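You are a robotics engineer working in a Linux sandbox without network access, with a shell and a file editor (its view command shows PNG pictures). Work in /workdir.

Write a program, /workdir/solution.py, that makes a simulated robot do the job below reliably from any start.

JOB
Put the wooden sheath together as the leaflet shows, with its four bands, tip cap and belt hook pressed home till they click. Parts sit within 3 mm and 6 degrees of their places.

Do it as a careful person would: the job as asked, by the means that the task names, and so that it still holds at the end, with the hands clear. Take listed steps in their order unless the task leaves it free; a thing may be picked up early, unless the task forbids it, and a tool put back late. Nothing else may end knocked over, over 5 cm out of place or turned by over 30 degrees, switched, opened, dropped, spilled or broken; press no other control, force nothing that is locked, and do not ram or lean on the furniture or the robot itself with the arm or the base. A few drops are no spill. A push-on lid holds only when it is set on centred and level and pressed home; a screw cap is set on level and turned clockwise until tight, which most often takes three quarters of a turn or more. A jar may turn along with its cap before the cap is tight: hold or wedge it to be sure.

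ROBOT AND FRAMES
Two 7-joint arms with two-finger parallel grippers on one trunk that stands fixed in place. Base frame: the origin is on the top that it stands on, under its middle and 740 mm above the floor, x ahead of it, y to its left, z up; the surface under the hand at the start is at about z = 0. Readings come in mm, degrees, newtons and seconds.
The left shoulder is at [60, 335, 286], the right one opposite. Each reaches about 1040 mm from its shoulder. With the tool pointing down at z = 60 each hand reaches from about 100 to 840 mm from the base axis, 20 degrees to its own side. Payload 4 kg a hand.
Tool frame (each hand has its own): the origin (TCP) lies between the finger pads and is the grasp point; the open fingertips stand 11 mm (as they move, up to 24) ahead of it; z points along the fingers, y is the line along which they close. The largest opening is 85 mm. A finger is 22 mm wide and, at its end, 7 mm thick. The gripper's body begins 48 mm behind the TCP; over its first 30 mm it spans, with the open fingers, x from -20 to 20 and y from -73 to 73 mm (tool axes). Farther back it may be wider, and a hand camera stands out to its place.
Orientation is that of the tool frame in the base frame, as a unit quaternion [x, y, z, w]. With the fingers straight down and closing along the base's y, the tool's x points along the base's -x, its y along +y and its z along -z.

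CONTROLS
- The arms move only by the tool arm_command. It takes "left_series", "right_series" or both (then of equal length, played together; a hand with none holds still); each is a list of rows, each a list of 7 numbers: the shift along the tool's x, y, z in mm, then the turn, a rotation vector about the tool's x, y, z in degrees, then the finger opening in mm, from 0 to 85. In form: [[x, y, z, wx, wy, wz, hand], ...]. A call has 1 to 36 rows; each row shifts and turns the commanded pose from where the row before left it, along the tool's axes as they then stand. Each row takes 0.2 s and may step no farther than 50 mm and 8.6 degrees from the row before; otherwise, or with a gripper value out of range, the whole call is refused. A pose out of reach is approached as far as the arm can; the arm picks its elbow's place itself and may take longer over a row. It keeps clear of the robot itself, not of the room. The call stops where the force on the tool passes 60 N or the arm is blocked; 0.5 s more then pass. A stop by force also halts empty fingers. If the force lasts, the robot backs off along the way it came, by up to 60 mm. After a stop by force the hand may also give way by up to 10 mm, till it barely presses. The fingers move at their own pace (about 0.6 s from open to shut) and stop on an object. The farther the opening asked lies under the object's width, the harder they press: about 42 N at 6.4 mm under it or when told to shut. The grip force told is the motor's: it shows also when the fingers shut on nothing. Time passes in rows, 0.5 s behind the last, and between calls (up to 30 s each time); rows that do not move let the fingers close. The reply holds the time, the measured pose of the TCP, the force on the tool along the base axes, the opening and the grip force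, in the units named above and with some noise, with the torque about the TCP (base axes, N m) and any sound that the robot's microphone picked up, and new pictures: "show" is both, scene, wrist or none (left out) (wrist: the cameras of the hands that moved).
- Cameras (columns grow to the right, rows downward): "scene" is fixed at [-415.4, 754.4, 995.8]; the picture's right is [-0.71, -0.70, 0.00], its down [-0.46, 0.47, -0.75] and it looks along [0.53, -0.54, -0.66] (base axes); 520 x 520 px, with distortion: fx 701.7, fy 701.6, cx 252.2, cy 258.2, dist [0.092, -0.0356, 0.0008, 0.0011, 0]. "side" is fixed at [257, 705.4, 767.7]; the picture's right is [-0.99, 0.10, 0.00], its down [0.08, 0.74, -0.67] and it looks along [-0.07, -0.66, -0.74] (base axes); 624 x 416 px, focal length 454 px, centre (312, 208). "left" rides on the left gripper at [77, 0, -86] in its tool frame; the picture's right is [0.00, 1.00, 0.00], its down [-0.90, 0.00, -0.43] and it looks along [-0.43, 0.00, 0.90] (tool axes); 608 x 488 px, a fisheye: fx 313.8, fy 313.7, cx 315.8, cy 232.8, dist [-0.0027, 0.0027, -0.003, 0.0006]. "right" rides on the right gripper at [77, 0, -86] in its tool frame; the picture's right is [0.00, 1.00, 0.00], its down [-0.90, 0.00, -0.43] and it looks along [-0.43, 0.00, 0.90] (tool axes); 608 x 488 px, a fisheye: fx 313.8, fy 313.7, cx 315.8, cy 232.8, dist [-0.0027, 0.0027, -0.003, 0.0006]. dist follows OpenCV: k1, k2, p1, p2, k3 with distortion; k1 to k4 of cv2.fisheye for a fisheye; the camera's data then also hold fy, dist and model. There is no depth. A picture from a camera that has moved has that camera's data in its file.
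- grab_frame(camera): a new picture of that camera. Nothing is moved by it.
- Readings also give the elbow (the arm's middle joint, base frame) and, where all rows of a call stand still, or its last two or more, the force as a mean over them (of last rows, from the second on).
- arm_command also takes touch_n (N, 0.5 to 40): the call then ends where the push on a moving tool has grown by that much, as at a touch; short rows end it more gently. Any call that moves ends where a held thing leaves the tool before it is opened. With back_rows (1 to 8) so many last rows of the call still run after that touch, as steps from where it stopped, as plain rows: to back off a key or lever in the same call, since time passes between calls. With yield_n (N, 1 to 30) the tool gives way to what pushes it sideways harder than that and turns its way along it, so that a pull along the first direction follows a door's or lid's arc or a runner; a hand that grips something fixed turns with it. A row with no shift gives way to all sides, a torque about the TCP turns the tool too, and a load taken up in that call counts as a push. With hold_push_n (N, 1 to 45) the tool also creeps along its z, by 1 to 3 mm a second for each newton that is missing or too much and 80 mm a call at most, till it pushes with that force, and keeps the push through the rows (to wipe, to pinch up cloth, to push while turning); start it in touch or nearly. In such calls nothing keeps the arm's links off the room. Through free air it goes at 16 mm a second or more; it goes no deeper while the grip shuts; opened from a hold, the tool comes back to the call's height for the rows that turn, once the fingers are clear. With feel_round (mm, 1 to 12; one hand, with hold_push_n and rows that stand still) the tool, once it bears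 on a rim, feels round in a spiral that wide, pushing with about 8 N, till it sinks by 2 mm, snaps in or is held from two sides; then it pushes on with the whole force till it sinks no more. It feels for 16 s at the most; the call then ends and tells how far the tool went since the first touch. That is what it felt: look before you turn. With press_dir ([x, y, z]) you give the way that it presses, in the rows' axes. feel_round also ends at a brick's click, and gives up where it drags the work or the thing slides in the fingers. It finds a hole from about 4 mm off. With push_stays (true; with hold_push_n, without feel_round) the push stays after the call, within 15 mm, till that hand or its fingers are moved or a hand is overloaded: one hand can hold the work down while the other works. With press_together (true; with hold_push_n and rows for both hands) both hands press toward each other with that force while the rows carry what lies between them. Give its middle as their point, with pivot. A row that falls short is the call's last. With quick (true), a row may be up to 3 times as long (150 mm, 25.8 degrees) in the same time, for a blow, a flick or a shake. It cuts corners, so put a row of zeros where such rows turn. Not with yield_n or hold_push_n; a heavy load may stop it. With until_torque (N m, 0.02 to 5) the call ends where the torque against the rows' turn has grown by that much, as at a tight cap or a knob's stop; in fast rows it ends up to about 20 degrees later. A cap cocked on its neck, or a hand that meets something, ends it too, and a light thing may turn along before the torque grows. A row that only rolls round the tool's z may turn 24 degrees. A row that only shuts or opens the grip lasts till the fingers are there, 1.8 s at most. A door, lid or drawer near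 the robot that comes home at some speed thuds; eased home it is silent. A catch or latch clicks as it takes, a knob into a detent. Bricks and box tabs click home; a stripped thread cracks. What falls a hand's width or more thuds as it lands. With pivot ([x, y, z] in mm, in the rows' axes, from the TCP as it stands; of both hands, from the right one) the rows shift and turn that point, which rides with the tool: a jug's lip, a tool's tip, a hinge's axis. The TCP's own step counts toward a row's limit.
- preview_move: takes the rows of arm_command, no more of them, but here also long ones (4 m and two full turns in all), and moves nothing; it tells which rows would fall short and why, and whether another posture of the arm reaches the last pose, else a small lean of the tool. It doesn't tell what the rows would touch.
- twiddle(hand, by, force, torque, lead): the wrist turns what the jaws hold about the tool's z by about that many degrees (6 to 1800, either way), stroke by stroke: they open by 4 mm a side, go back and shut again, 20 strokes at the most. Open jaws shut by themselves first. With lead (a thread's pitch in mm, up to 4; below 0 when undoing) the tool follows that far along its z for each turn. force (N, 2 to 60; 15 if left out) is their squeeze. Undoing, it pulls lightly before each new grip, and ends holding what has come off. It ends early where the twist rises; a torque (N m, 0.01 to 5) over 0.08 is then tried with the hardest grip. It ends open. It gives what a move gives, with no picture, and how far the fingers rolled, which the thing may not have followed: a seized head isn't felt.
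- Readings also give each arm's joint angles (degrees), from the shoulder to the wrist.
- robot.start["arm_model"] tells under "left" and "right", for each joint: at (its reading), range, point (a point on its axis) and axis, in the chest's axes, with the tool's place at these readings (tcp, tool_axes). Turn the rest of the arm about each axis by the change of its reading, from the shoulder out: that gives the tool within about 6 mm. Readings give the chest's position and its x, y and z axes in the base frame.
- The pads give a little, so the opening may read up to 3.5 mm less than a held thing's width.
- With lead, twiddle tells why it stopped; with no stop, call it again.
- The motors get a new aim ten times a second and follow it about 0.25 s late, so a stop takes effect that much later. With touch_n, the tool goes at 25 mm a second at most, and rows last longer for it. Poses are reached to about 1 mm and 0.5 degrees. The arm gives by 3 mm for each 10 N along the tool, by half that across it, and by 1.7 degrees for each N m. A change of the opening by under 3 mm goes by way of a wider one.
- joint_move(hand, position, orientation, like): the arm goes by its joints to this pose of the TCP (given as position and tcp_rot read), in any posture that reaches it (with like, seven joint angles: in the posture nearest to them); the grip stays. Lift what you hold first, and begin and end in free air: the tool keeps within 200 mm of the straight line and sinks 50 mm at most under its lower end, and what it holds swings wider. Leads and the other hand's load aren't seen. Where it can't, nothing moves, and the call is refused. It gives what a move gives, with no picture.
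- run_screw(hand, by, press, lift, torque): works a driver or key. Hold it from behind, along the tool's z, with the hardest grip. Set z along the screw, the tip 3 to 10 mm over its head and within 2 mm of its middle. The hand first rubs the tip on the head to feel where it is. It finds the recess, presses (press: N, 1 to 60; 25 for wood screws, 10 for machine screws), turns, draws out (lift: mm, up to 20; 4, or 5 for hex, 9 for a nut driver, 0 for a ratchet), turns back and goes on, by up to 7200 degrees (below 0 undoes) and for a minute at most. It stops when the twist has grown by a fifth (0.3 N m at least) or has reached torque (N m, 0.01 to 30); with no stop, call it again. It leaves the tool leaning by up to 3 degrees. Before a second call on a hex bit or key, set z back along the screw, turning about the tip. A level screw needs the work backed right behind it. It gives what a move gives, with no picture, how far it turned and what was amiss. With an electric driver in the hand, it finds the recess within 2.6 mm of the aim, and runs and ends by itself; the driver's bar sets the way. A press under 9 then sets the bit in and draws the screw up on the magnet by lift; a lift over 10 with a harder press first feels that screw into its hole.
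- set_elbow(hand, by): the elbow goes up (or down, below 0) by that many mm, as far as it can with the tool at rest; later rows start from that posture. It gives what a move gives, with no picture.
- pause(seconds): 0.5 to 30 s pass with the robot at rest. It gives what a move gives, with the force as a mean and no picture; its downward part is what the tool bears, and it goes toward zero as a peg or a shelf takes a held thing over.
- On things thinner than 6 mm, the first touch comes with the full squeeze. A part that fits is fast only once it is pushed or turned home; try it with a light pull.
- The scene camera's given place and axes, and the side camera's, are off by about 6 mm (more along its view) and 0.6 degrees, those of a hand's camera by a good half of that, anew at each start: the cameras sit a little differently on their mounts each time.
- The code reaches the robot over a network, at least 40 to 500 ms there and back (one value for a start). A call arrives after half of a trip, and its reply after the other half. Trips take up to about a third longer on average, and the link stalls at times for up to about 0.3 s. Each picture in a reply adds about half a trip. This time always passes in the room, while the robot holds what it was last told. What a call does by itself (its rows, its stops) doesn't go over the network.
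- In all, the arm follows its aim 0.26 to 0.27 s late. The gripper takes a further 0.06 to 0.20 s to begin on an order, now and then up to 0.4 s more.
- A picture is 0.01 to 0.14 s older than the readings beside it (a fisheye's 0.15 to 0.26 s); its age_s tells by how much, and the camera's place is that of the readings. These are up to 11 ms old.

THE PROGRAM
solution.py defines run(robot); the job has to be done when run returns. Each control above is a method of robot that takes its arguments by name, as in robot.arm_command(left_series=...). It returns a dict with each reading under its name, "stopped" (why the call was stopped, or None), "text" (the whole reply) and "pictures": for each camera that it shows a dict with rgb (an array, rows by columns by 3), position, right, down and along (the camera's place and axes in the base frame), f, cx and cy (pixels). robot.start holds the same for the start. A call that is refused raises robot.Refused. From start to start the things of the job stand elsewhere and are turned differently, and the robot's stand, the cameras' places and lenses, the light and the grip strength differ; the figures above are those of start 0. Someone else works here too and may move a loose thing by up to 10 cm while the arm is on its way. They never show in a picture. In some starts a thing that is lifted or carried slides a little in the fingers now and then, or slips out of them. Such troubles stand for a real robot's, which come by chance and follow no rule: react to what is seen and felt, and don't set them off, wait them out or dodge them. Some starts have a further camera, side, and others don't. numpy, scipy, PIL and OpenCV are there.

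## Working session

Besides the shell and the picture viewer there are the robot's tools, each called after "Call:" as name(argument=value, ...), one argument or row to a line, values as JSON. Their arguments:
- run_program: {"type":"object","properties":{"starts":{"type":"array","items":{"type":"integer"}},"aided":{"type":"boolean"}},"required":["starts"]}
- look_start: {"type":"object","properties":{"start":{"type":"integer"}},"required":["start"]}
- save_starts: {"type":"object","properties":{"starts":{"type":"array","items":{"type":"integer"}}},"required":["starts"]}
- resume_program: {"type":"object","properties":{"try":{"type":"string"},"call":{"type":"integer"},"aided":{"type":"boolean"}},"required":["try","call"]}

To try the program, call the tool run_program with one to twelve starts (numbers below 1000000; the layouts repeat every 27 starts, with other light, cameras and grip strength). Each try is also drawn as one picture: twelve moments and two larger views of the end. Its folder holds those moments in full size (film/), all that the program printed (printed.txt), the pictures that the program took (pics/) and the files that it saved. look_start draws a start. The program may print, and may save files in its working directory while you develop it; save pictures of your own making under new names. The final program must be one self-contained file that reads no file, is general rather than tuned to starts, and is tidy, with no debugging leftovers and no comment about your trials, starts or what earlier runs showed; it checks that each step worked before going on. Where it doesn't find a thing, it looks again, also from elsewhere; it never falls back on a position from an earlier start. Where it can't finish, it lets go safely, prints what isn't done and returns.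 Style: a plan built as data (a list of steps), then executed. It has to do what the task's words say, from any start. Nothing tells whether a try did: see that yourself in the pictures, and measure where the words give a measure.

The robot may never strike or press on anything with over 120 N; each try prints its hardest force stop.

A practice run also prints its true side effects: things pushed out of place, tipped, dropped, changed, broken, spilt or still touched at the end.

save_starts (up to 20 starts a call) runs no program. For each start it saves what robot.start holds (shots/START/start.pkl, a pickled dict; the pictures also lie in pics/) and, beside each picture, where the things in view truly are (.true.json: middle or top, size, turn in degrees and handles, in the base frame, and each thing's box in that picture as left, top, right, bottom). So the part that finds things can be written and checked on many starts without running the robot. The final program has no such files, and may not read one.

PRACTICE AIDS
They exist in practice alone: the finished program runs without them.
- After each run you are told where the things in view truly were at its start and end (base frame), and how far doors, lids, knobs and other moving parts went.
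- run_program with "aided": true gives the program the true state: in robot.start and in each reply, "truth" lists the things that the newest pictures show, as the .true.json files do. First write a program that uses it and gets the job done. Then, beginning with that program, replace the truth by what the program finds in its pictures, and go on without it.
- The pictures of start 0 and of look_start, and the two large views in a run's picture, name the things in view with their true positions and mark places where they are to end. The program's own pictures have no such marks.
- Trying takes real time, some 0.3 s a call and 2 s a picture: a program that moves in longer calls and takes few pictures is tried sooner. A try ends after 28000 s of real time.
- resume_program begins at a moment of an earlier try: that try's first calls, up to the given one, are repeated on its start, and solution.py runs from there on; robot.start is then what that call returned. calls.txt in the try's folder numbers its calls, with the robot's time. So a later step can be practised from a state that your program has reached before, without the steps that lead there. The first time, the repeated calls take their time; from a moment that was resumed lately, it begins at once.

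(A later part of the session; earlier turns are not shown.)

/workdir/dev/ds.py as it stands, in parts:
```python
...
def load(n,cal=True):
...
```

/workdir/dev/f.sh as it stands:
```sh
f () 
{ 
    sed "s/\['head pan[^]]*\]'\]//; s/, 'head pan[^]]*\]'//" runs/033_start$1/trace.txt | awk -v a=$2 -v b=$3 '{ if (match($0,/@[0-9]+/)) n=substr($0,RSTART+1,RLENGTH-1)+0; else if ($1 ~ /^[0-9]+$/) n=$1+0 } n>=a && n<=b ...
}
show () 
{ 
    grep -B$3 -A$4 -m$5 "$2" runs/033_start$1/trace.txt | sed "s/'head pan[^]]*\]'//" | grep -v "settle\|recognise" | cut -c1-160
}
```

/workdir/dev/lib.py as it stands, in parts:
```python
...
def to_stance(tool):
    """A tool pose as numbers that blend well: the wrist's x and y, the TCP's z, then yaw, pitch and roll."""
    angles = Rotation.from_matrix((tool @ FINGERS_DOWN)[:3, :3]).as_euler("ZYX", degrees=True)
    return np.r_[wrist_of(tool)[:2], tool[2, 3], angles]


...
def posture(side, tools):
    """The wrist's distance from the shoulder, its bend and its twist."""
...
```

```bash
cd /workdir && . dev/f.sh; f 7 305 339 | cut -c1-140; grep -m1 -n "365 l" runs/033_start7/trace.txt | cut -c100-420; f 7 366 420 | grep -vE "^ +[0-9]+ [lr] .*w [0-9.]+ +(\[\])? *$" | grep -v settle| cut -c1-140 | head -30;  echo; f 15 236 300 | grep -v settle | cut -c1-250 | head -40
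```

```text
      306 l [101.0 -67.0  81.0] F [ 0.3  0.5 -1.7] T [-5  1 -1] w 49.0  
    fit#22 look_in_hand front support 0.42 d [-0.3 -0.0  0.0] [ 0.0 -1.0  0.1] at [108.0 -80.8  65.8] -91.03 T [108 -78  62] -91 1
    fit#23 confirm back support 0.67 d [-0.3  1.2  0.0] [ 0.0 -0.0 -0.1] at [174.4 -81.9   5.5] -90.94 T [174 -82   6] -105 90
      308 l [166.4 -67.1  78.7] F [-0.2 -0.5 -1.9] T [-3 -2 -1] w 49.0  
  sink @308 
      309 l [167.6 -68.7  48.5] F [0.2 0.9 0.4] T [15  1 -3] w 49.0 touch 
      310 l [167.6 -68.4  48.4] F [ 0.3 -0.4  0.1] T [14  5 -3] w 49.0  
      311 l [167.9 -68.1  48.2] F [0.1 0.3 2.0] T [ 0  1 -5] w 49.0  
      312 l [167.3 -69.1  47.8] F [0.0 0.4 4.8] T [13  0 -6] w 49.0  
      313 l [167.3 -68.6  47.8] F [ 0.9 -2.1  6.8] T [13  7 -4] w 49.0  
      314 l [167.8 -68.8  47.7] F [ 0.3 -2.3  9.6] T [14  4 -1] w 49.0  
      315 l [167.7 -68.9  47.6] F [-0.1 -1.1 10.9] T [16 -1 -1] w 49.0  
      316 l [167.8 -68.9  47.6] F [-0.5 -2.0 11.8] T [5 5 4] w 49.0  
      317 l [167.8 -68.9  47.4] F [-1.2 -1.1 14.4] T [7 2 0] w 49.0  
      318 l [167.5 -68.7  47.4] F [ 0.4 -2.4 15.7] T [12  2 -1] w 49.0  
      settle x8 [ 0.1 -0.8  1.2] [-0.1 -0.0  0.1]
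      319 l [167.4 -69.0  47.9] F [ 0.6 -0.9  3.4] T [ 5  4 -2] w 49.0 touch ['head pan, tilt: [-11.4, 65.6]', 'row 2 (left hand): force']
      320 l [167.4 -69.0  47.9] F [ 0.2 -0.4  2.4] T [7 3 1] w 49.0  
      321 l [168.2 -68.8  47.6] F [-0.5 -0.8  6.7] T [11  7 -3] w 49.0  
      322 l [168.5 -68.5  47.6] F [-0.9 -1.6  8.1] T [15  6  4] w 49.0  
      323 l [168.6 -68.5  47.6] F [-1.2 -2.1  8.5] T [14  5  0] w 49.0  
      324 l [168.2 -68.6  47.4] F [-1.1 -1.4 10.5] T [12  3  2] w 49.0  
      325 l [168.2 -68.5  47.4] F [ 0.7 -2.2 13.9] T [21  8 -1] w 49.0  
      326 l [168.3 -68.6  47.4] F [-0.2 -1.9 12.3] T [ 3  1 -1] w 49.0  
      327 l [168.4 -68.6  47.2] F [-0.9 -1.3 14.8] T [ 7  1 -3] w 49.0  
      328 l [168.6 -68.5  47.2] F [-0.4 -2.0 16.7] T [15  3 -4] w 49.0  
      settle x8 [ 0.2 -0.6  1.0] [ 0.0  0.2 -0.0]
      329 l [168.6 -68.9  47.6] F [-0.2 -0.3  3.9] T [6 0 0] w 49.0 touch ['head pan, tilt: [-11.4, 65.6]', 'row 3 (left hand): force']
      330 l [168.6 -68.9  47.6] F [-0.4 -0.4  3.3] T [ 4  1 -1] w 49.0  
      331 l [167.0 -67.8  47.8] F [ 0.7 -1.4  5.9] T [12 -4 -5] w 49.0  
      332 l [167.0 -67.8  47.8] F [1.0 0.2 5.6] T [ 9 -4 -1] w 49.0  
      333 l [167.1 -68.0  47.7] F [ 0.9 -0.8  6.8] T [13 -3  1] w 49.0  
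      334 l [167.2 -68.8  47.2] F [-0.2 -1.2 11.4] T [19  0 -2] w 49.0  
      335 l [166.8 -68.7  47.2] F [ 0.5 -1.4 12.6] T [ 9  2 -2] w 49.0  
      336 l [166.6 -67.3  47.4] F [ 0.9 -1.8 13.2] T [ 5  4 -1] w 49.0  
      337 l [166.5 -67.7  47.4] F [ 1.2 -2.3 15.6] T [ 7  3 -3] w 49.0  
      338 l [166.6 -67.8  47.3] F [ 0.6 -2.9 16.7] T [14  8  4] w 49.0  
      settle x8 [-0.0 -0.5  1.1] [-0.1 -0.1 -0.0]
      339 l [166.5 -68.0  47.0] F [ 0.1 -0.7  0.5] T [ 2  4 -2] w 49.0 touch ['head pan, tilt: [-11.4, 65.6]', 'row 4 (left hand): force']
 the first touch: [2.9, -1.5, -8.3]', 'head pan, tilt: [-11.4, 65.6]', 'row 3 (left hand): it sank and bears again, or is held from two sides']
  TROUBLE the front did not go in @366
  free_hands @366 
  put_down @369 left lean -0 w49 open 65 cost 0.0 at [ 261.3 -107.1   23.8] yaw 90
      372 l [ 262.0 -109.2   28.1] F [ 0.9 -0.3 -0.7] T [-6  2  0] w 49.0 touch 
      374 l [ 261.3 -106.6   27.1] F [-0.3  0.4  0.1] T [-7 -4 -1] w 49.0 touch ['head pan, tilt: [-11.4, 65.6]', 'row 4 (left hand): force'
== lay the front on the pegs @376 t=596 cpu=60
    fit#24 confirm back support 0.92 d [-0.1  1.7  0.0] [-0.0 -0.0 -0.4] at [176.2 -81.8   5.5] -91.37 T [177 -82   6] -105 90
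    pegs [True, True, True, True]
  take @380 front left lean -0 w49 open 65 cost 0.0 at [ 261.3 -107.1   23.8] yaw 90
    fit#25 confirm front support 0.94 d [-3.7 -0.1  0.0] [-0.0 -0.0  0.0] at [ 268.5 -117.4    9.2] -89.87 T [ 269 -118    9] -90 0
      386 l [ 261.0 -102.6   38.5] F [-0.2 -0.4  1.0] T [-1 -3  4] w 65.3 touch 
      388 l [ 259.3 -103.0   26.4] F [-0.4  0.1  0.6] T [-2  0 -2] w 65.3 touch 
    fit#26 look_in_hand front support 0.50 d [ 0.0  0.0 -0.0] [-0.0  1.0  0.3] at [111.2 -79.9  65.1] -91.52 T [111 -81  65] -91 0
    fit#27 confirm back support 0.67 d [-0.2  1.1  0.0] [ 0.0 -0.0 -0.1] at [177.3 -81.7   5.5] -91.51 T [177 -82   6] -105 90
  sink @396 
      397 l [170.1 -68.8  48.4] F [ 0.1  0.1 -1.3] T [-4  1  1] w 49.2 touch 
      401 l [170.2 -68.0  34.7] F [-1.4 -0.4  1.9] T [-15   0  -3] w 49.2 touch 
    fit#28 confirm sheath support 0.91 d [-0.5  0.2  0.0] [-0.0  0.0  0.3] at [177.5 -81.2  14.7] -91.20 T [178 -82  20] -91 0
== slide band 1 on @404 t=635 cpu=61
  take @404 sheath left lean -0 w53 open 69 cost 0.0 at [171.3 -32.0  21.6] yaw 89
    fit#29 confirm sheath support 0.87 d [ 0.5 -0.1  0.0] [-0.0  0.0  0.1] at [177.5 -81.7  14.7] -91.11 T [178 -82  20] -91 0
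      408 l [170.7 -30.7  37.2] F [0.8 0.4 0.2] T [-2  0 -3] w 69.1 touch 
      410 l [172.1 -32.6  22.4] F [ 0.9  0.3 -0.1] T [0 4 3] w 69.1 touch 
  put_down @414 left lean -0 w53 open 69 cost 0.6 at [318.6  10.5  21.6] yaw -100
      419 l [318.7  10.4  24.3] F [ 0.4  0.5 -1.8] T [-7 -1 -4] w 53.2 touch 

  sink @242 
      243 r [236.2   5.6  47.5] F [-0.3 -0.4 -0.4] T [11 -1 -2] w 49.4 touch 
      247 r [237.0   6.4  46.3] F [-0.4 -0.2  0.3] T [ 8 -1  1] w 49.4 touch ['row 3 (right hand): force']
      251 r [238.1   6.0  46.3] F [-0.6 -0.1  0.2] T [1 4 0] w 49.4 touch ['row 3 (right hand): force']
      257 r [236.5   6.6  46.3] F [0.6 0.3 1.1] T [ 3 -3  1] w 49.4 touch ['row 3 (right hand): force']
      260 r [236.9   5.2  45.9] F [ 0.4 -0.1 -0.1] T [1 0 0] w 49.4 touch ['row 3 (right hand): force']
      267 r [236.9   7.3  46.4] F [-0.3  0.3  0.2] T [ 2 -3  0] w 49.4 touch ['row 3 (right hand): force']
      272 r [236.2   5.4  46.2] F [0.6 0.0 0.3] T [ 1 -1 -2] w 49.4 touch ['row 3 (right hand): force']
      277 r [237.5   5.9  46.2] F [-0.2 -0.8  0.9] T [3 4 1] w 49.4 touch ['row 3 (right hand): force']
      278 r [237.9   1.6  37.6] F [-0.9 -0.5  5.6] T [10 -1  1] w 49.4  ['the right tool went since the first touch: [0.4, -4.8, -8.5]', 'row 3 (right hand): it sank
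  TROUBLE the front did not go in @279
  free_hands @279 
  put_down @282 right lean 0 w49 open 65 cost 0.0 at [339.9 -75.0  23.8] yaw -92
      285 r [340.0 -74.3  27.0] F [ 0.1  0.4 -1.3] T [-2 -2  1] w 49.4 touch 
      287 r [339.8 -75.0  26.7] F [-0.3 -0.1 -0.9] T [7 1 3] w 49.4 touch ['row 5 (right hand): force']
== lay the front on the pegs @289 t=525 cpu=41
    fit#22 confirm back support 0.95 d [ 1.6 -0.7  0.0] [ 0.0 -0.0  0.2] at [244.1  -9.1   5.5] -86.73 T [245  -9   6] -101 90
    pegs [True, True, True, True]
  take @293 front right lean 0 w49 open 65 cost 0.0 at [339.9 -75.0  23.8] yaw -92
    fit#23 confirm front support 0.98 d [-1.9 -0.3  0.0] [-0.0  0.0 -0.3] at [346.4 -87.3   9.2] -92.41 T [347 -87   9] -92 0
      298 r [339.0 -74.1  39.4] F [ 0.0 -0.1  0.7] T [-6  0  1] w 65.3 touch 
      300 r [338.6 -73.4  24.5] F [ 0.5  0.1 -0.2] T [-3  1  0] w 65.3 touch 
    fit#24 look_in_hand front support 0.44 d [ 0.1 -0.0 -0.1] [0.0 0.5 0.0] at [179.4 -12.3  67.6] -86.93 T [180 -13  68] -87 0
    fit#25 confirm back support 0.88 d [-0.1  0.9  0.0] [ 0.0 -0.0 -0.3] at [245.0  -8.9   5.5] -87.03 T [245  -9   6] -101 90
```

```bash
cd /workdir && . dev/f.sh; echo "## 2"; f 2 1148 1170 | grep -v settle | cut -c1-150; f 2 863 886 | grep -v settle | cut -c1-260 | head -14; echo "## 3"; f 3 355 365 | cut -c1-150; echo "## 8"; f 8 770 1000 | grep -v "settle\|calibrate\|recognise" | grep -vE "^ +[0-9]+ [lr] .*w [0-9.]+ (touch)? *$" | cut -c1-140 | head -50
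```

```text
## 2
    recognise belt hook @1148 [ 222.0 -596.0   15.0] 0.10 [ 215.3 -613.4   13.0] yaw -107 up 1
== slide band 2 on @1148 t=1634 cpu=145
  take @1148 sheath right lean 0 w53 open 69 cost 0.0 at [354.4 144.7  23.4] yaw -89
    fit#47 confirm sheath support 0.84 d [0.9 0.5 0.0] [-0.0  0.0  0.1] at [363.3  95.0  16.5] -88.60 T [363  95  21] -89 0
      1153 r [355.0 143.6  38.6] F [ 0.3 -0.4  0.2] T [-2 -1 -3] w 69.1 touch 
      1156 r [354.0 143.6  23.3] F [-0.3  0.7  0.1] T [ 3  1 -1] w 69.1 touch 
  put_down @1161 right lean -0 w53 open 69 cost 0.0 at [352.7 169.0  21.6] yaw -90
      1164 r [353.7 168.7  40.7] F [-0.7 -0.5 -1.1] T [19 -2 -1] w 53.4 touch ['row 5 (right hand): force']
  TROUBLE the sheath met something on its way down @1164
    recognise belt hook @863 [ 470.0 -596.0   15.0] 0.08 [ 474.4 -581.1   13.0] yaw 178 up -1
== slide band 2 on @863 t=1284 cpu=111
  take @863 band 2 right lean 25 w53 open 69 cost 0.0 at [206.6 -28.1  24.7] yaw -108
    fit#41 confirm band 2 support 0.65 d [-0.4 -0.3  0.0] [ 0.0 -0.0 -0.6] at [203.2 -39.5  14.6] 71.61 T [203 -39  15] -97 90
      868 r [207.5 -29.2  41.5] F [-0.1  0.1  0.3] T [-2  1  2] w 69.5 touch 
      870 r [206.5 -27.2  26.9] F [-0.3  0.3 -0.1] T [ 1 -1 -1] w 69.2 touch 
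  take @878 sheath left lean 25 w53 open 69 cost 0.5 at [354.7 152.3  26.1] yaw -89
      preview left hand would fall short: row 8, 9, 10 (row 8: joint 6, 7 at its end (1 is at the shoulder); short by 23.0 mm and 6.0 degrees; another posture of th
      preview left hand would fall short: row 7, 8, 9, 10 (row 7: joint 6, 7 at its end (1 is at the shoulder); short by 35.0 mm and 9.0 degrees; another posture of
      preview left hand would fall short: row 7, 8, 9, 10, 11, 12, 13 (row 7: joint 6, 7 at its end (1 is at the shoulder); short by 27.0 mm and 3.0 degrees; anothe
      preview left hand would fall short: row 7, 8, 9, 10 (row 7: joint 6, 7 at its end (1 is at the shoulder); short by 4.0 mm and 1.0 degrees; another posture of 
      preview left hand would fall short: row 9, 10, 11, 12, 13, 14, 15, 16, 17, 18 (row 9: joint 6, 7 at its end (1 is at the shoulder); short by 48.0 mm and 0.0 d
      preview left hand would fall short: row 9, 10, 11, 12, 13, 14, 15, 16, 17, 18 (row 9: joint 6, 7 at its end (1 is at the shoulder); short by 48.0 mm and 1.0 d
  TROUBLE the left hand found no free way @884
## 3
      356 r [ 253.3 -153.7   26.0] F [-0.4  0.3 -0.2] T [ 2  4 -2] w 69.9 touch 
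      settle x1 [-0.3 -0.2  0.2] [-0.1  0.1 -0.1]
  put_down @360 right lean 25 w53 open 69 cost 0.1 at [290.0 -54.2  24.7] yaw -30
      363 r [289.5 -54.7  27.8] F [-0.5 -0.1 -0.3] T [ 0 -2  3] w 53.4 touch ['row 5 (right hand): force']
  TROUBLE the band 2 met something on its way down @363
  free_hands @363 
## 8
    fit#54 look_in_hand sheath support 0.46 d [-0.6 -0.0 -0.1] [ 0.0 -0.4  0.1] at [ 484.6 -105.5   61.5] 67.90 T [ 483 -109   67] 68 0
    fit#55 look_in_hand tip cap support 0.54 d [-0.2  0.0 -0.0] [-0.0 -1.7  0.0] at [567.0  75.9  57.7] 67.79 T [567  77  59] -114 97
  slide_along @784 [339.2  -0.2   9.3] -> 329.0 9.9
  push_home @785 
  slide_along @785 [332.0   0.7   9.9] -> 319.0 10.6
      786 l [562.4  65.5  73.8] F [ 0.4  0.2 -0.8] T [2 1 1] w 35.7 touch ['row 3 (left hand): force']
      788 l [562.3  63.3  74.6] F [ 0.8  0.4 -0.7] T [-1  0  4] w 35.7 touch ['row 4 (left hand): force']
  shove @790 6 from [318.8   1.4  10.8]
      792 l [554.3  42.2  73.1] F [ 1.2  0.4 -1.5] T [13  0  4] w 35.7 touch ['row 20 (left hand): force']
  shove @792 9 from [311.7   0.3  10.8]
      795 l [553.3  37.9  72.3] F [ 1.8  2.7 -1.6] T [2 2 6] w 35.7 touch ['row 19 (left hand): force']
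  lay_down @795 
== press tip cap home @800 t=1225 cpu=77
    fit#56 confirm sheath support 0.82 d [-5.3 -0.3  0.0] [-0.0  0.0 -0.1] at [ 484.8 -113.7   16.5] 67.29 T [ 485 -112   22] 67 0
    seats [-0.5  2.0  2.5 -1.0  0.4]
  take @809 sheath right lean 25 w49 open 65 cost 0.6 at [ 492.7 -113.6   26.9] yaw 67
    fit#57 confirm sheath support 0.51 d [19.8  0.7  0.0] [-0.0  0.0 -0.0] at [491.8 -95.1  16.5] 67.26 T [ 485 -112   22] 67 0
  TROUBLE the sheath is not where it was @813
  free_hands @813 
== press tip cap home @817 t=1250 cpu=78
  take_stock @824 ['sheath']
    fit#58 find_halves sheath support 0.83 d [-0.1 -0.1  0.0] [-0.0  0.0 -0.6] at [ 484.8 -113.4   16.5] 67.38 T [ 485 -112   22] 67 0
    fit#59 confirm sheath support 0.85 d [ 0.1 -0.0  0.0] [-0.0  0.0  0.0] at [ 484.8 -113.3   16.5] 67.41 T [ 485 -112   22] 67 0
    seats [-0.5  2.0  2.5 -1.0  0.4]
  take @830 sheath right lean 25 w49 open 65 cost 0.6 at [ 492.7 -113.2   26.9] yaw 67
    fit#60 confirm sheath support 0.59 d [17.4  0.2  0.0] [-0.0  0.0 -0.2] at [491.4 -97.1  16.5] 67.20 T [ 485 -112   22] 67 0
  TROUBLE the sheath is not where it was @834
  free_hands @834 
== press tip cap home @838 t=1275 cpu=80
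  take_stock @845 ['sheath']
    fit#61 find_halves sheath support 0.79 d [ 8.7 -1.0  0.0] [-0.0  0.0 -0.7] at [ 484.9 -113.5   16.5] 67.27 T [ 485 -112   22] 67 0
    fit#62 confirm sheath support 0.83 d [-0.2  0.1  0.0] [-0.0  0.0  0.0] at [ 484.7 -113.7   16.5] 67.31 T [ 485 -112   22] 67 0
    seats [-0.5  2.0  3.0 -0.5  0.4]
  take @851 sheath right lean 25 w49 open 65 cost 0.6 at [ 492.6 -113.6   26.9] yaw 67
    fit#63 confirm sheath support 0.56 d [15.3  0.4  0.0] [-0.0  0.0 -0.0] at [490.2 -99.4  16.5] 67.27 T [ 485 -112   22] 67 0
  TROUBLE the sheath is not where it was @855
  free_hands @855 
  start_afresh @859 
== look the table over @859 t=1300 cpu=81
    fit#64 survey leaflet support 0.66 d [0.8 1.4 0.0] [-0.0 -0.0  0.2] at [431.7 228.0 132.5] 16.42 T [425 251 133] 16 0
  take_stock @948 ['sheath', 'belt hook', 'plate']
    fit#65 find_halves sheath support 0.76 d [-5.3  2.1  0.0] [-0.0  0.0 -0.5] at [ 484.8 -113.3   16.5] 67.50 T [ 485 -112   22] 67 0
    fit#66 find_plate plate support 0.28 d [ 0.0 -0.2  0.0] [ 0.0 -0.0 -0.0] at [110.2 -27.5  11.0] 90.00 T [  57 -117   14] 16 0
== press tip cap home @965 t=1458 cpu=94
    fit#67 confirm sheath support 0.88 d [0.5 0.3 0.0] [-0.0 -0.0  0.1] at [ 484.7 -112.7   16.5] 67.55 T [ 485 -112   22] 67 0
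    seats [-0.5 -0.5  2.0 -1.5 -0.6]
  take @970 sheath right lean 25 w49 open 65 cost 0.9 at [ 492.6 -112.6   26.9] yaw 68
    fit#68 confirm sheath support 0.65 d [ 9.7 -0.2  0.0] [-0.0  0.0 -0.3] at [ 488.6 -103.9   16.5] 67.26 T [ 485 -112   22] 67 0
  push_home @996 
  shove @996 6 from [314.5   0.1  11.0]
```

```bash
cd /workdir && ls dev; cat dev/stub.py | head -70; . dev/f.sh; grep -m1 -A3 "take @878" runs/033_start2/trace.txt | cut -c1-400; python - <<'E'
import pickle,sys
sys.path.insert(0,'/workdir/dev')
from lib import *
V,M=pickle.load(open('/workdir/runs/033_start2/views.pkl','rb'))
np.set_printoptions(suppress=True,precision=0,linewidth=150)
for n,h,t,o,m in V:
    if 660<n<880 and h=='left': print(n,h,t[:3,3],to_stance(t)[3:],np.array(posture(1,t)))
E
```

```text
a1.py
a2.py
a3.py
a4.py
ba0.py
ba1.py
base0.py
base1.py
bz.py
c1.py
c2.py
c3.py
c4.py
c5.py
cam0.py
collect.py
ds.py
e1.py
e10.py
e11.py
e12.py
e13.py
e2.py
e3.py
e4.py
e5.py
e6.py
e7.py
e8.py
e9.py
ed.py
f.sh
fit0.py
fit1.py
fv.py
h0.py
halves.pkl
hz.py
j0.py
k0.py
k1.py
k3.py
kin.py
lay.py
lf.py
lib.py
lo.py
lo2.py
lo3.py
m1.py
m2.py
mounts.pkl
mounts2.pkl
ov.py
p1.py
p10.py
p2.py
p3.py
p4.py
p5.py
p6.py
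p7.py
p8.py
p9.py
plates.pkl
q1.py
q2.py
q3.py
q4.py
r1.py
r2.py
r3.py
refine.py
rv.py
sheet.py
small.pkl
src_031
st.py
stub.py
t1.py
t2.py
t3.py
t4.py
trace.py
w0.py
x1.py
x2.py
x3.py
z1.py
z2.py
z3.py
z4.py
z5.py
import sys,pickle,glob; sys.path.insert(0,'/workdir/dev')
from lib import *
from lay import truth
np.set_printoptions(suppress=True,linewidth=160,precision=1)
class Stub:
    class Refused(Exception): pass
    def __init__(s,n):
        s.start=pickle.load(open(f'/workdir/shots/{n}/start.pkl','rb')); s.state=dict(s.start); s.T={}; s.rows=0
        for h in('left','right'):
            T=shift(*s.start[h+'_position']); T[:3,:3]=Rotation.from_quat(s.start[h+'_tcp_rot']).as_matrix(); s.T[h]=T
    def arm_command(s,**kw):
        s.state=dict(s.state)
        for h,side in(('left',1),('right',-1)):
            for r in kw.get(h+'_series',[]):
                assert norm(np.array(r[:3]))<=50 and norm(np.array(r[3:6]))<=8.6
                s.T[h]=s.T[h]@from_six(r[:6]); s.state[h+'_gripper_width']=r[6]; s.rows+=1
            T=s.T[h]; s.state.update({h+'_position':T[:3,3],h+'_tcp_rot':Rotation.from_matrix(T[:3,:3]).as_quat(),h+'_elbow':elbow_of(side,T,10)})
        return s.state
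    def preview_move(s,**kw): return {'text':'ok'}
    def set_elbow(s,**kw): return s.state
    def grab_frame(s,camera): return s.start
def leaflet(n):
    t=[t for t in truth(n) if 'leaflet' in t['name']][0]; return shift(*t['centre'][:2])@turn(z=t['yaw'])
if __name__=='__main__':
    for n in range(27):
        b=Bench(Stub(n)); b.note_leaflet(leaflet(n)); out=[]
        for h in b.hands:
            b=Bench(Stub(n)); b.note_leaflet(leaflet(n)); h=b.hands[h.side<0]
            try: b.park(h); b.park(h.other); out.append(b.rig.robot.rows)
            except Trouble as e: out.append(str(e))
        print(n,[b.parks[h][:3,3].round().tolist() for h in b.hands],out)
  take @878 sheath left lean 25 w53 open 69 cost 0.5 at [354.7 152.3  26.1] yaw -89
      preview left hand would fall short: row 8, 9, 10 (row 8: joint 6, 7 at its end (1 is at the shoulder); short by 23.0 mm and 6.0 degrees; another posture of th
      preview left hand would fall short: row 7, 8, 9, 10 (row 7: joint 6, 7 at its end (1 is at the shoulder); short by 35.0 mm and 9.0 degrees; another posture of
      preview left hand would fall short: row 7, 8, 9, 10, 11, 12, 13 (row 7: joint 6, 7 at its end (1 is at the shoulder); short by 27.0 mm and 3.0 degrees; anothe
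712 left [ 213. -315.  254.] [45. 30.  0.] [646.  70. -49.]
715 left [ 416. -282.  251.] [75. 30. -0.] [655.  64. -37.]
718 left [322. -62. 131.] [15. 15.  0.] [ 528.   61. -110.]
722 left [365. -76. 100.] [ 60. -15.  -0.] [561.  62. -66.]
725 left [377.  67.  87.] [120.  15.   0.] [355.  16. -23.]
728 left [222. -48.  88.] [135.  15.  -0.] [358.  17.  25.]
732 left [312.  19. 134.] [180. -15.  -0.] [482.  60.  48.]
841 left [381. 305. 102.] [-135.  -30.   -0.] [445.  63.  41.]
845 left [333. 261.  84.] [-120.   15.    0.] [288.  26.  89.]
849 left [380. 305. 101.] [-135.  -30.   -0.] [444.  63.  41.]
```

```bash
cd /workdir && wc -l src/*.py && cat build.sh && cat src/00_head.py src/10_geometry.py src/20_shapes.py
```

```text
    23 src/00_head.py
   111 src/10_geometry.py
   170 src/20_shapes.py
   193 src/30_views.py
   175 src/40_finding.py
   316 src/50_arms.py
    86 src/55_holds.py
   106 src/60_bench.py
   199 src/65_survey.py
   220 src/70_handling.py
   129 src/75_joining.py
   248 src/80_banding.py
   128 src/90_plan.py
  2104 total
#!/bin/bash
# usage: build.sh [dev tail ...]
cd /workdir
python - "$@" <<'P'
import glob,sys
text='\n\n\n'.join(open(f).read().strip('\n') for f in sorted(glob.glob('src/*.py')))+'\n'
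open('dev/lib.py','w').write(text)
open('solution.py','w').write(text+''.join('\n\n'+open(f).read() for f in sys.argv[1:]))
P
python -c "import solution" 
"""Put the banded sheath together: pegs, front, four bands, tip cap and belt hook.

Lengths are in mm, angles in degrees, forces in N; a pose is a 4 x 4 matrix in the base frame.
The file goes from the bottom up: geometry, the parts' shapes, seeing, the arms, the skills, the plan.
"""
import functools
import itertools
import re
from dataclasses import dataclass, replace

import cv2
import numpy as np
from scipy.optimize import least_squares, linear_sum_assignment
from scipy.spatial import ConvexHull, cKDTree
from scipy.spatial.transform import Rotation


class Trouble(Exception):
    """Something did not go as planned; the step is tried again from a new look."""


class NoWay(Trouble):
    """A hand has no free way to a pose; another pose may do."""
# ---------------------------------------------------------------- geometry

UP = np.array([0.0, 0.0, 1.0])
FINGERS_DOWN = np.diag([-1.0, 1.0, -1.0, 1.0])
WRIST_TO_TCP = 309.5
inverse = np.linalg.inv


def norm(v):
    return np.linalg.norm(v, axis=-1)


def unit(v):
    return v / np.maximum(norm(v), 1e-9)[..., None]


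def dot(a, b):
    return (a * b).sum(-1)


def wrap(angle):
    return (angle + 180) % 360 - 180


def shift(x=0.0, y=0.0, z=0.0):
    pose = np.eye(4)
    pose[:3, 3] = x, y, z
    return pose


def turn(x=0.0, y=0.0, z=0.0):
    """The turn about the origin that has this rotation vector."""
    pose = np.eye(4)
    pose[:3, :3] = Rotation.from_rotvec([x, y, z], degrees=True).as_matrix()
    return pose


def from_six(six):
    return shift(*six[:3]) @ turn(*six[3:])


def to_six(pose):
    return np.r_[pose[:3, 3], Rotation.from_matrix(pose[:3, :3]).as_rotvec(degrees=True)]


def placed(pose, points):
    """Points in the frame of a pose, or of each of a stack of poses, as seen from outside."""
    moved = np.asarray(points, float) @ np.swapaxes(pose[..., :3, :3], -1, -2)
    return moved + (pose[:3, 3] if pose.ndim == 2 else pose[..., None, :3, 3])


def heading(pose):
    return np.degrees(np.arctan2(pose[..., 1, 0], pose[..., 0, 0]))


def pointing(yaw, lean):
    """A tool pointing down. At yaw 0 its camera is on the -x side; a lean above 0 puts the camera underneath."""
    return turn(z=yaw) @ turn(y=-lean) @ FINGERS_DOWN


def wrist_of(tools):
    return tools[..., :3, 3] - WRIST_TO_TCP * tools[..., :3, 2]


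def to_stance(tool):
    """A tool pose as numbers that blend well: the wrist's x and y, the TCP's z, then yaw, pitch and roll."""
    angles = Rotation.from_matrix((tool @ FINGERS_DOWN)[:3, :3]).as_euler("ZYX", degrees=True)
    return np.r_[wrist_of(tool)[:2], tool[2, 3], angles]


def from_stances(stances):
    tools = np.tile(np.eye(4), (len(stances), 1, 1))
    tools[:, :3, :3] = Rotation.from_euler("ZYX", stances[:, 3:], degrees=True).as_matrix() @ FINGERS_DOWN[:3, :3]
    tools[:, :3, 3] = stances[:, :3] + WRIST_TO_TCP * tools[:, :3, 2] * (1, 1, 0)
    return tools


def blend(stances, step, swing):
    """Tool poses along the legs between stances, about step mm and at most swing degrees apart."""
    out = []
    for a, b in zip(stances, stances[1:]):
        length = 12 * norm(np.diff(from_stances(np.linspace(a, b, 13))[:, :3, 3], axis=0)).max()
        count = int(np.ceil(max(length / step, np.abs(b[3:] - a[3:]).sum() / swing, 1e-3)))
        out.append(np.linspace(a, b, count + 1)[1:])
    return from_stances(np.vstack(out))


def corners(low, high):
    return np.array(list(itertools.product(*zip(low, high))), float)


def box_skin(low, high, gap):
    """Points on the faces of a box, at most gap apart."""
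    axes = [np.linspace(a, b, int(np.ceil((b - a) / gap)) + 1) for a, b in zip(low, high)]
    grid = np.stack(np.meshgrid(*axes), -1).reshape(-1, 3)
    return grid[(np.isclose(grid, low) | np.isclose(grid, high)).any(1)]


def thinned(points, gap):
    """The lowest point in each cell of a grid."""
    points = points[np.argsort(points[:, 2])]
    return points[np.unique((points / gap).round(), axis=0, return_index=True)[1]]


def circle(radius, count=12):
    angles = np.linspace(0, 2 * np.pi, count, endpoint=False)
    return radius * np.stack([np.cos(angles), np.sin(angles)], 1)


def prism(outline, bottom, top):
    return np.array([(x, y, z) for x, y in outline for z in (bottom, top)], float)
# ---------------------------------------------------------------- the shapes of the things

class Shape:
    """A body made of convex pieces, with points along their edges.

    Pits are the rims of its holes and rests the ways it can lie. Twins are the turns that leave it fitting the same,
    looks those that leave it looking the same. If it has a face, that is what shows clear edges.
    """

    def __init__(self, name, colour, pieces, gap=2.0, pits=(), rests=(np.eye(4),), twins=(np.eye(4),), looks=None, face=None):
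        self.name, self.colour, self.pieces, self.pits, self.twins, self.looks = name, colour, pieces, pits, twins, looks or twins
        self.points, self.face = np.vstack(pieces), face or self
        self.middle = (self.points.min(0) + self.points.max(0)) / 2
        self.rests = [shift(z=-placed(rest, self.points - self.middle)[:, 2].min()) @ rest @ shift(*-self.middle) for rest in rests]
        self.planes, self.rims, edges, walked = [], [], [], 0.0
        for hull in map(ConvexHull, pieces):
            rows = []
            for face, k in itertools.product(range(len(hull.simplices)), range(3)):
                normals = hull.equations[[face, hull.neighbors[face, k]], :3]
                if face < hull.neighbors[face, k] and normals[0] @ normals[1] < 0.9999:
                    a, b = hull.points[np.delete(hull.simplices[face], k)]
                    rows += [(a + at * unit(b - a), unit(b - a), *normals) for at in np.arange(-walked % gap, norm(b - a), gap)]
                    walked += norm(b - a)
            self.planes.append(np.unique(hull.equations.round(6), axis=0))
            self.rims.append(np.vstack([hull.points] + [row[0] for row in rows[::3]]))
            edges += rows
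        self.edges, self.skin = np.array(edges), thinned(np.vstack(self.rims), 4 * gap)

    def crossed(self, eye, ends, far=np.inf):
        """Which lines of sight pass through the body before they have gone far times the way to their ends."""
        hit = np.zeros(len(ends), bool)
        for planes in self.planes:
            rate = (ends - eye) @ planes[:, :3].T + 1e-12
            cut = -(planes[:, :3] @ eye + planes[:, 3]) / rate
            hit |= np.where(rate < 0, cut, 0).max(1) < np.where(rate > 0, cut, far).min(1, initial=far)
        return hit

    def outline(self, eye):
        """Points of the outline seen from a place, and at each the way from the body's colour to the other one."""
        points, ways, one, two = self.edges.transpose(1, 0, 2)
        out = unit(np.cross(ways, points - eye))
        out *= np.sign(dot(out, one + two))[:, None]
        keep = dot(one, points - eye) * dot(two, points - eye) < 0
        keep[keep] = ~self.crossed(eye, points[keep] + 0.3 * out[keep])
        points, out = [points[keep]], [out[keep]]
        for rim in self.pits:
            across = unit(np.cross(np.roll(rim, -1, 0) - np.roll(rim, 1, 0), rim - eye))
            points.append(rim)
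            out.append(across * np.sign(dot(across, rim.mean(0) - rim))[:, None])
        return np.vstack(points), np.vstack(out)


class Thing:
    """A shape that lies somewhere or rides on a carrier, which is a hand or another thing."""

    def __init__(self, shape, pose=None):
        self.shape, self.carrier = shape, None
        self.seat = pose            # its pose in the carrier's frame
        self.lost = pose is None
        self.clicked = False        # whether it has been heard to click home on its carrier
        self.home = False           # whether it is known to be home still
        self.turnings = 0           # how often it was turned round because it did not fit

    @property
    def pose(self):
        return self.carrier.pose @ self.seat if self.carrier else self.seat

    @pose.setter
    def pose(self, pose):
        self.seat, self.lost = inverse(self.carrier.pose) @ pose if self.carrier else pose, False

    @property
    def middle(self):
        return placed(self.pose, self.shape.middle)

    def ride(self, carrier):
        pose, self.carrier = self.pose, carrier
        self.pose = pose

    def lose(self):
        """From now on only its last known place is kept, as a hint for the search."""
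        self.ride(None)
        self.lost, self.clicked, self.home = True, False, False

    def moves_with(self, other):
        return other in (self, self.carrier) or (isinstance(self.carrier, Thing) and self.carrier.moves_with(other))

    def solids(self):
        return [placed(self.pose, piece) for piece in self.shape.pieces]


def round_pit(x, y, z, radius):
    return np.c_[circle(radius, 16), np.zeros(16)] + (x, y, z)


def square_pit(x, y, z, half_x, half_y):
    steps = np.linspace(-0.75, 0.75, 6)
    rim = [(t, -1) for t in steps] + [(1, t) for t in steps] + [(-t, 1) for t in steps] + [(-1, -t) for t in steps]
    return np.c_[np.multiply(rim, (half_x, half_y)), np.zeros(len(rim))] + (x, y, z)


def rounded(half_width, half_height, radius):
    """The four corner arcs of a rectangle."""
    angles = np.radians(np.add.outer([0, 90, 180, 270], [0, 30, 60, 90]))
    centres = np.array([(1, 1), (-1, 1), (-1, -1), (1, -1)]) * (half_width - radius, half_height - radius)
    return centres[:, None] + radius * np.stack([np.cos(angles), np.sin(angles)], -1)


def along_x(outline, *xs):
    return np.array([(x, y, z) for y, z in np.reshape(outline, (-1, 2)) for x in xs], float)


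def band_pieces(width, height, radius=4.6, wall=0.7, length=14.7):
    outer, inner = rounded(width / 2, height / 2, radius), rounded(width / 2 - wall, height / 2 - wall, radius - wall)
    bends = [np.vstack([outer[k], inner[k, [0, -1]]]) for k in range(4)]
    walls = [np.array([outer[k - 1, -1], inner[k - 1, -1], outer[k, 0], inner[k, 0]]) for k in range(4)]
    return [along_x(outline, -length / 2, length / 2) for outline in bends + walls]


# The sheath's frame: origin in the middle of the mouth's lower edge, x toward the tip, z up.
# Its sections, each by two ends: x, half width, the front's height, and how far along x the rounding goes.
SECTIONS = np.array([[(0, 29.2, 17.6, 0.8), (70, 28.5, 18.4, 0)], [(70, 27.1, 17.3, 0), (135, 26.2, 16.6, 0)],
                     [(135, 24.8, 15.4, 0), (200, 23.7, 14.6, 0)], [(200, 22.2, 13.6, 0), (260, 21, 12.9, 0)],
                     [(260, 19.6, 11.9, 0), (315, 17.4, 11.1, 0)], [(315, 16.3, 10.1, 0), (335, 13.3, 8.4, -0.55)]])
# The spur's two pieces, by corners: x, y and the way that the rounding goes.
SPUR = [[(0, 20, 0.8, 0), (-7, 41.2, 0.65, -0.2), (-4, 43.7, 0.25, -0.6), (12, 34.2, 0, -1), (12, 20, 0, 0)],
        [(12, 20, 0, 0), (12, 34.2, 0, -1), (29, 28.7, 0, -1), (29, 20, 0, 0)]]
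BACK_HEIGHT, SEEN_HEIGHT = 11.0, 10.0       # of the back's inner face: where it is touched, and where it is seen
HOLES = [(35, 20.5), (35, -20.5), (232, 14.8), (232, -14.8)]
SLOT_X, SLOT_Z = 35.2, 18.0


def wood_pieces(bottom, top, radius=0.0):
    """The sheath's outline as convex pieces with rounded upper edges; top(h) is the height where the front's is h."""
    outlines = [[(x, side * w, dx, -side, h) for x, w, h, dx in ends for side in (1, -1)] for ends in SECTIONS]
    pieces = []
    for outline in outlines + [[(*corner, 17.6) for corner in piece] for piece in SPUR]:
        pieces.append(np.array([point for x, y, dx, dy, h in outline for point in [(x, y, bottom)] + [
            (x + a * radius * dx, y + a * radius * dy, top(h) - b * radius) for a, b in ((0, 1), (0.29, 0.29), (1, 0))]]))
    return pieces


def half_width(x):
    return np.interp(x, *SECTIONS.reshape(-1, 4).T[:2])


BACK = Shape("back", "wood", wood_pieces(0, lambda h: BACK_HEIGHT), face=Shape(
    "inner face", "wood", wood_pieces(SEEN_HEIGHT - 0.1, lambda h: SEEN_HEIGHT), pits=[round_pit(*hole, SEEN_HEIGHT, 3.4) for hole in HOLES]))
FRONT = Shape("front", "wood", wood_pieces(0, lambda h: h, 5), pits=[square_pit(SLOT_X, 0, SLOT_Z, 11.2, 5.5)])
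SHEATH = Shape("sheath", "wood", wood_pieces(0, lambda h: h + BACK_HEIGHT, 5), pits=[square_pit(SLOT_X, 0, SLOT_Z + BACK_HEIGHT, 11.2, 5.5)])

HALF_TURNS = [np.eye(4), turn(x=180), turn(y=180), turn(z=180)]
PEG = Shape("peg", "dark", [np.vstack([prism(circle(2.85), -6.6, 6.6), prism(circle(1.7), -7.8, 7.8)])], 0.8,
            rests=[np.eye(4), turn(y=90)], twins=[flip @ turn(z=yaw) for flip in HALF_TURNS[:2] for yaw in range(0, 360, 15)])
BANDS = [Shape(f"band {k + 1}", "brass", band_pieces(*size), 1.5, rests=[np.eye(4), turn(y=90), turn(x=90)], looks=HALF_TURNS)
         for k, size in enumerate([(56.3, 31), (51.7, 29.2), (46.6, 27.6), (41.4, 25.4)])]
CAP_SECTIONS = [(0, 16.6, 11.9), (2.5, 17.4, 11.8), (20, 17.3, 11.2), (27, 15.1, 10.4), (32, 10.3, 8.7), (34.3, 4.7, 4.4)]
CAP = Shape("tip cap", "brass", [np.vstack([along_x(rounded(w, h, min(4.4, 0.8 * h)), x) for x, w, h in CAP_SECTIONS])], 1.2,
            rests=[np.eye(4), turn(y=-90), turn(x=90)], looks=HALF_TURNS[:2])
# The hook from the side, with half its width: tenon, body and overhang. Its origin is where the tenon meets the body.
HOOK_PARTS = [([(-10.9, 0), (-10.9, -7.6), (-10, -8.6), (10, -8.6), (10.9, -7.6), (10.9, 0)], 4.5),
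              ([(-16.5, 0), (16.1, 0), (13.5, 8.7), (9.6, 17.4), (-11.5, 16.2), (-16.8, 11.3)], 8.8),
              ([(13.5, 8.7), (29.7, 9.2), (33, 10.8), (30.1, 13.7), (9.6, 17.4)], 8.8)]
HOOK = Shape("belt hook", "dark", [prism(side, -half, half)[:, [0, 2, 1]] for side, half in HOOK_PARTS], 1.2,
             rests=[np.eye(4), turn(x=90), turn(x=-90), turn(x=180)])

PLATE = Shape("plate", "wood", [corners((-73, -44, 0), (73, 44, 16))] + [prism(circle(7, 6) + (12, y), 16, 22) for y in (-35, 35)], 4,
              pits=[round_pit(x, y, 16, 3.7) for x in (-53, -13) for y in (-20, 20)] + [square_pit(42, 0, 16, 5.5, 11.7)])
LEAFLET = Shape("leaflet", "paper", [along_x([(-96, 0), (-94, 0), (45, 265)], -210, 210)], 8)
LEAFLET_SOLIDS = [corners((-220, -104 + 7.05 * i, 0), (220, 106, 13.25 * (i + 1))) for i in range(20)]
```

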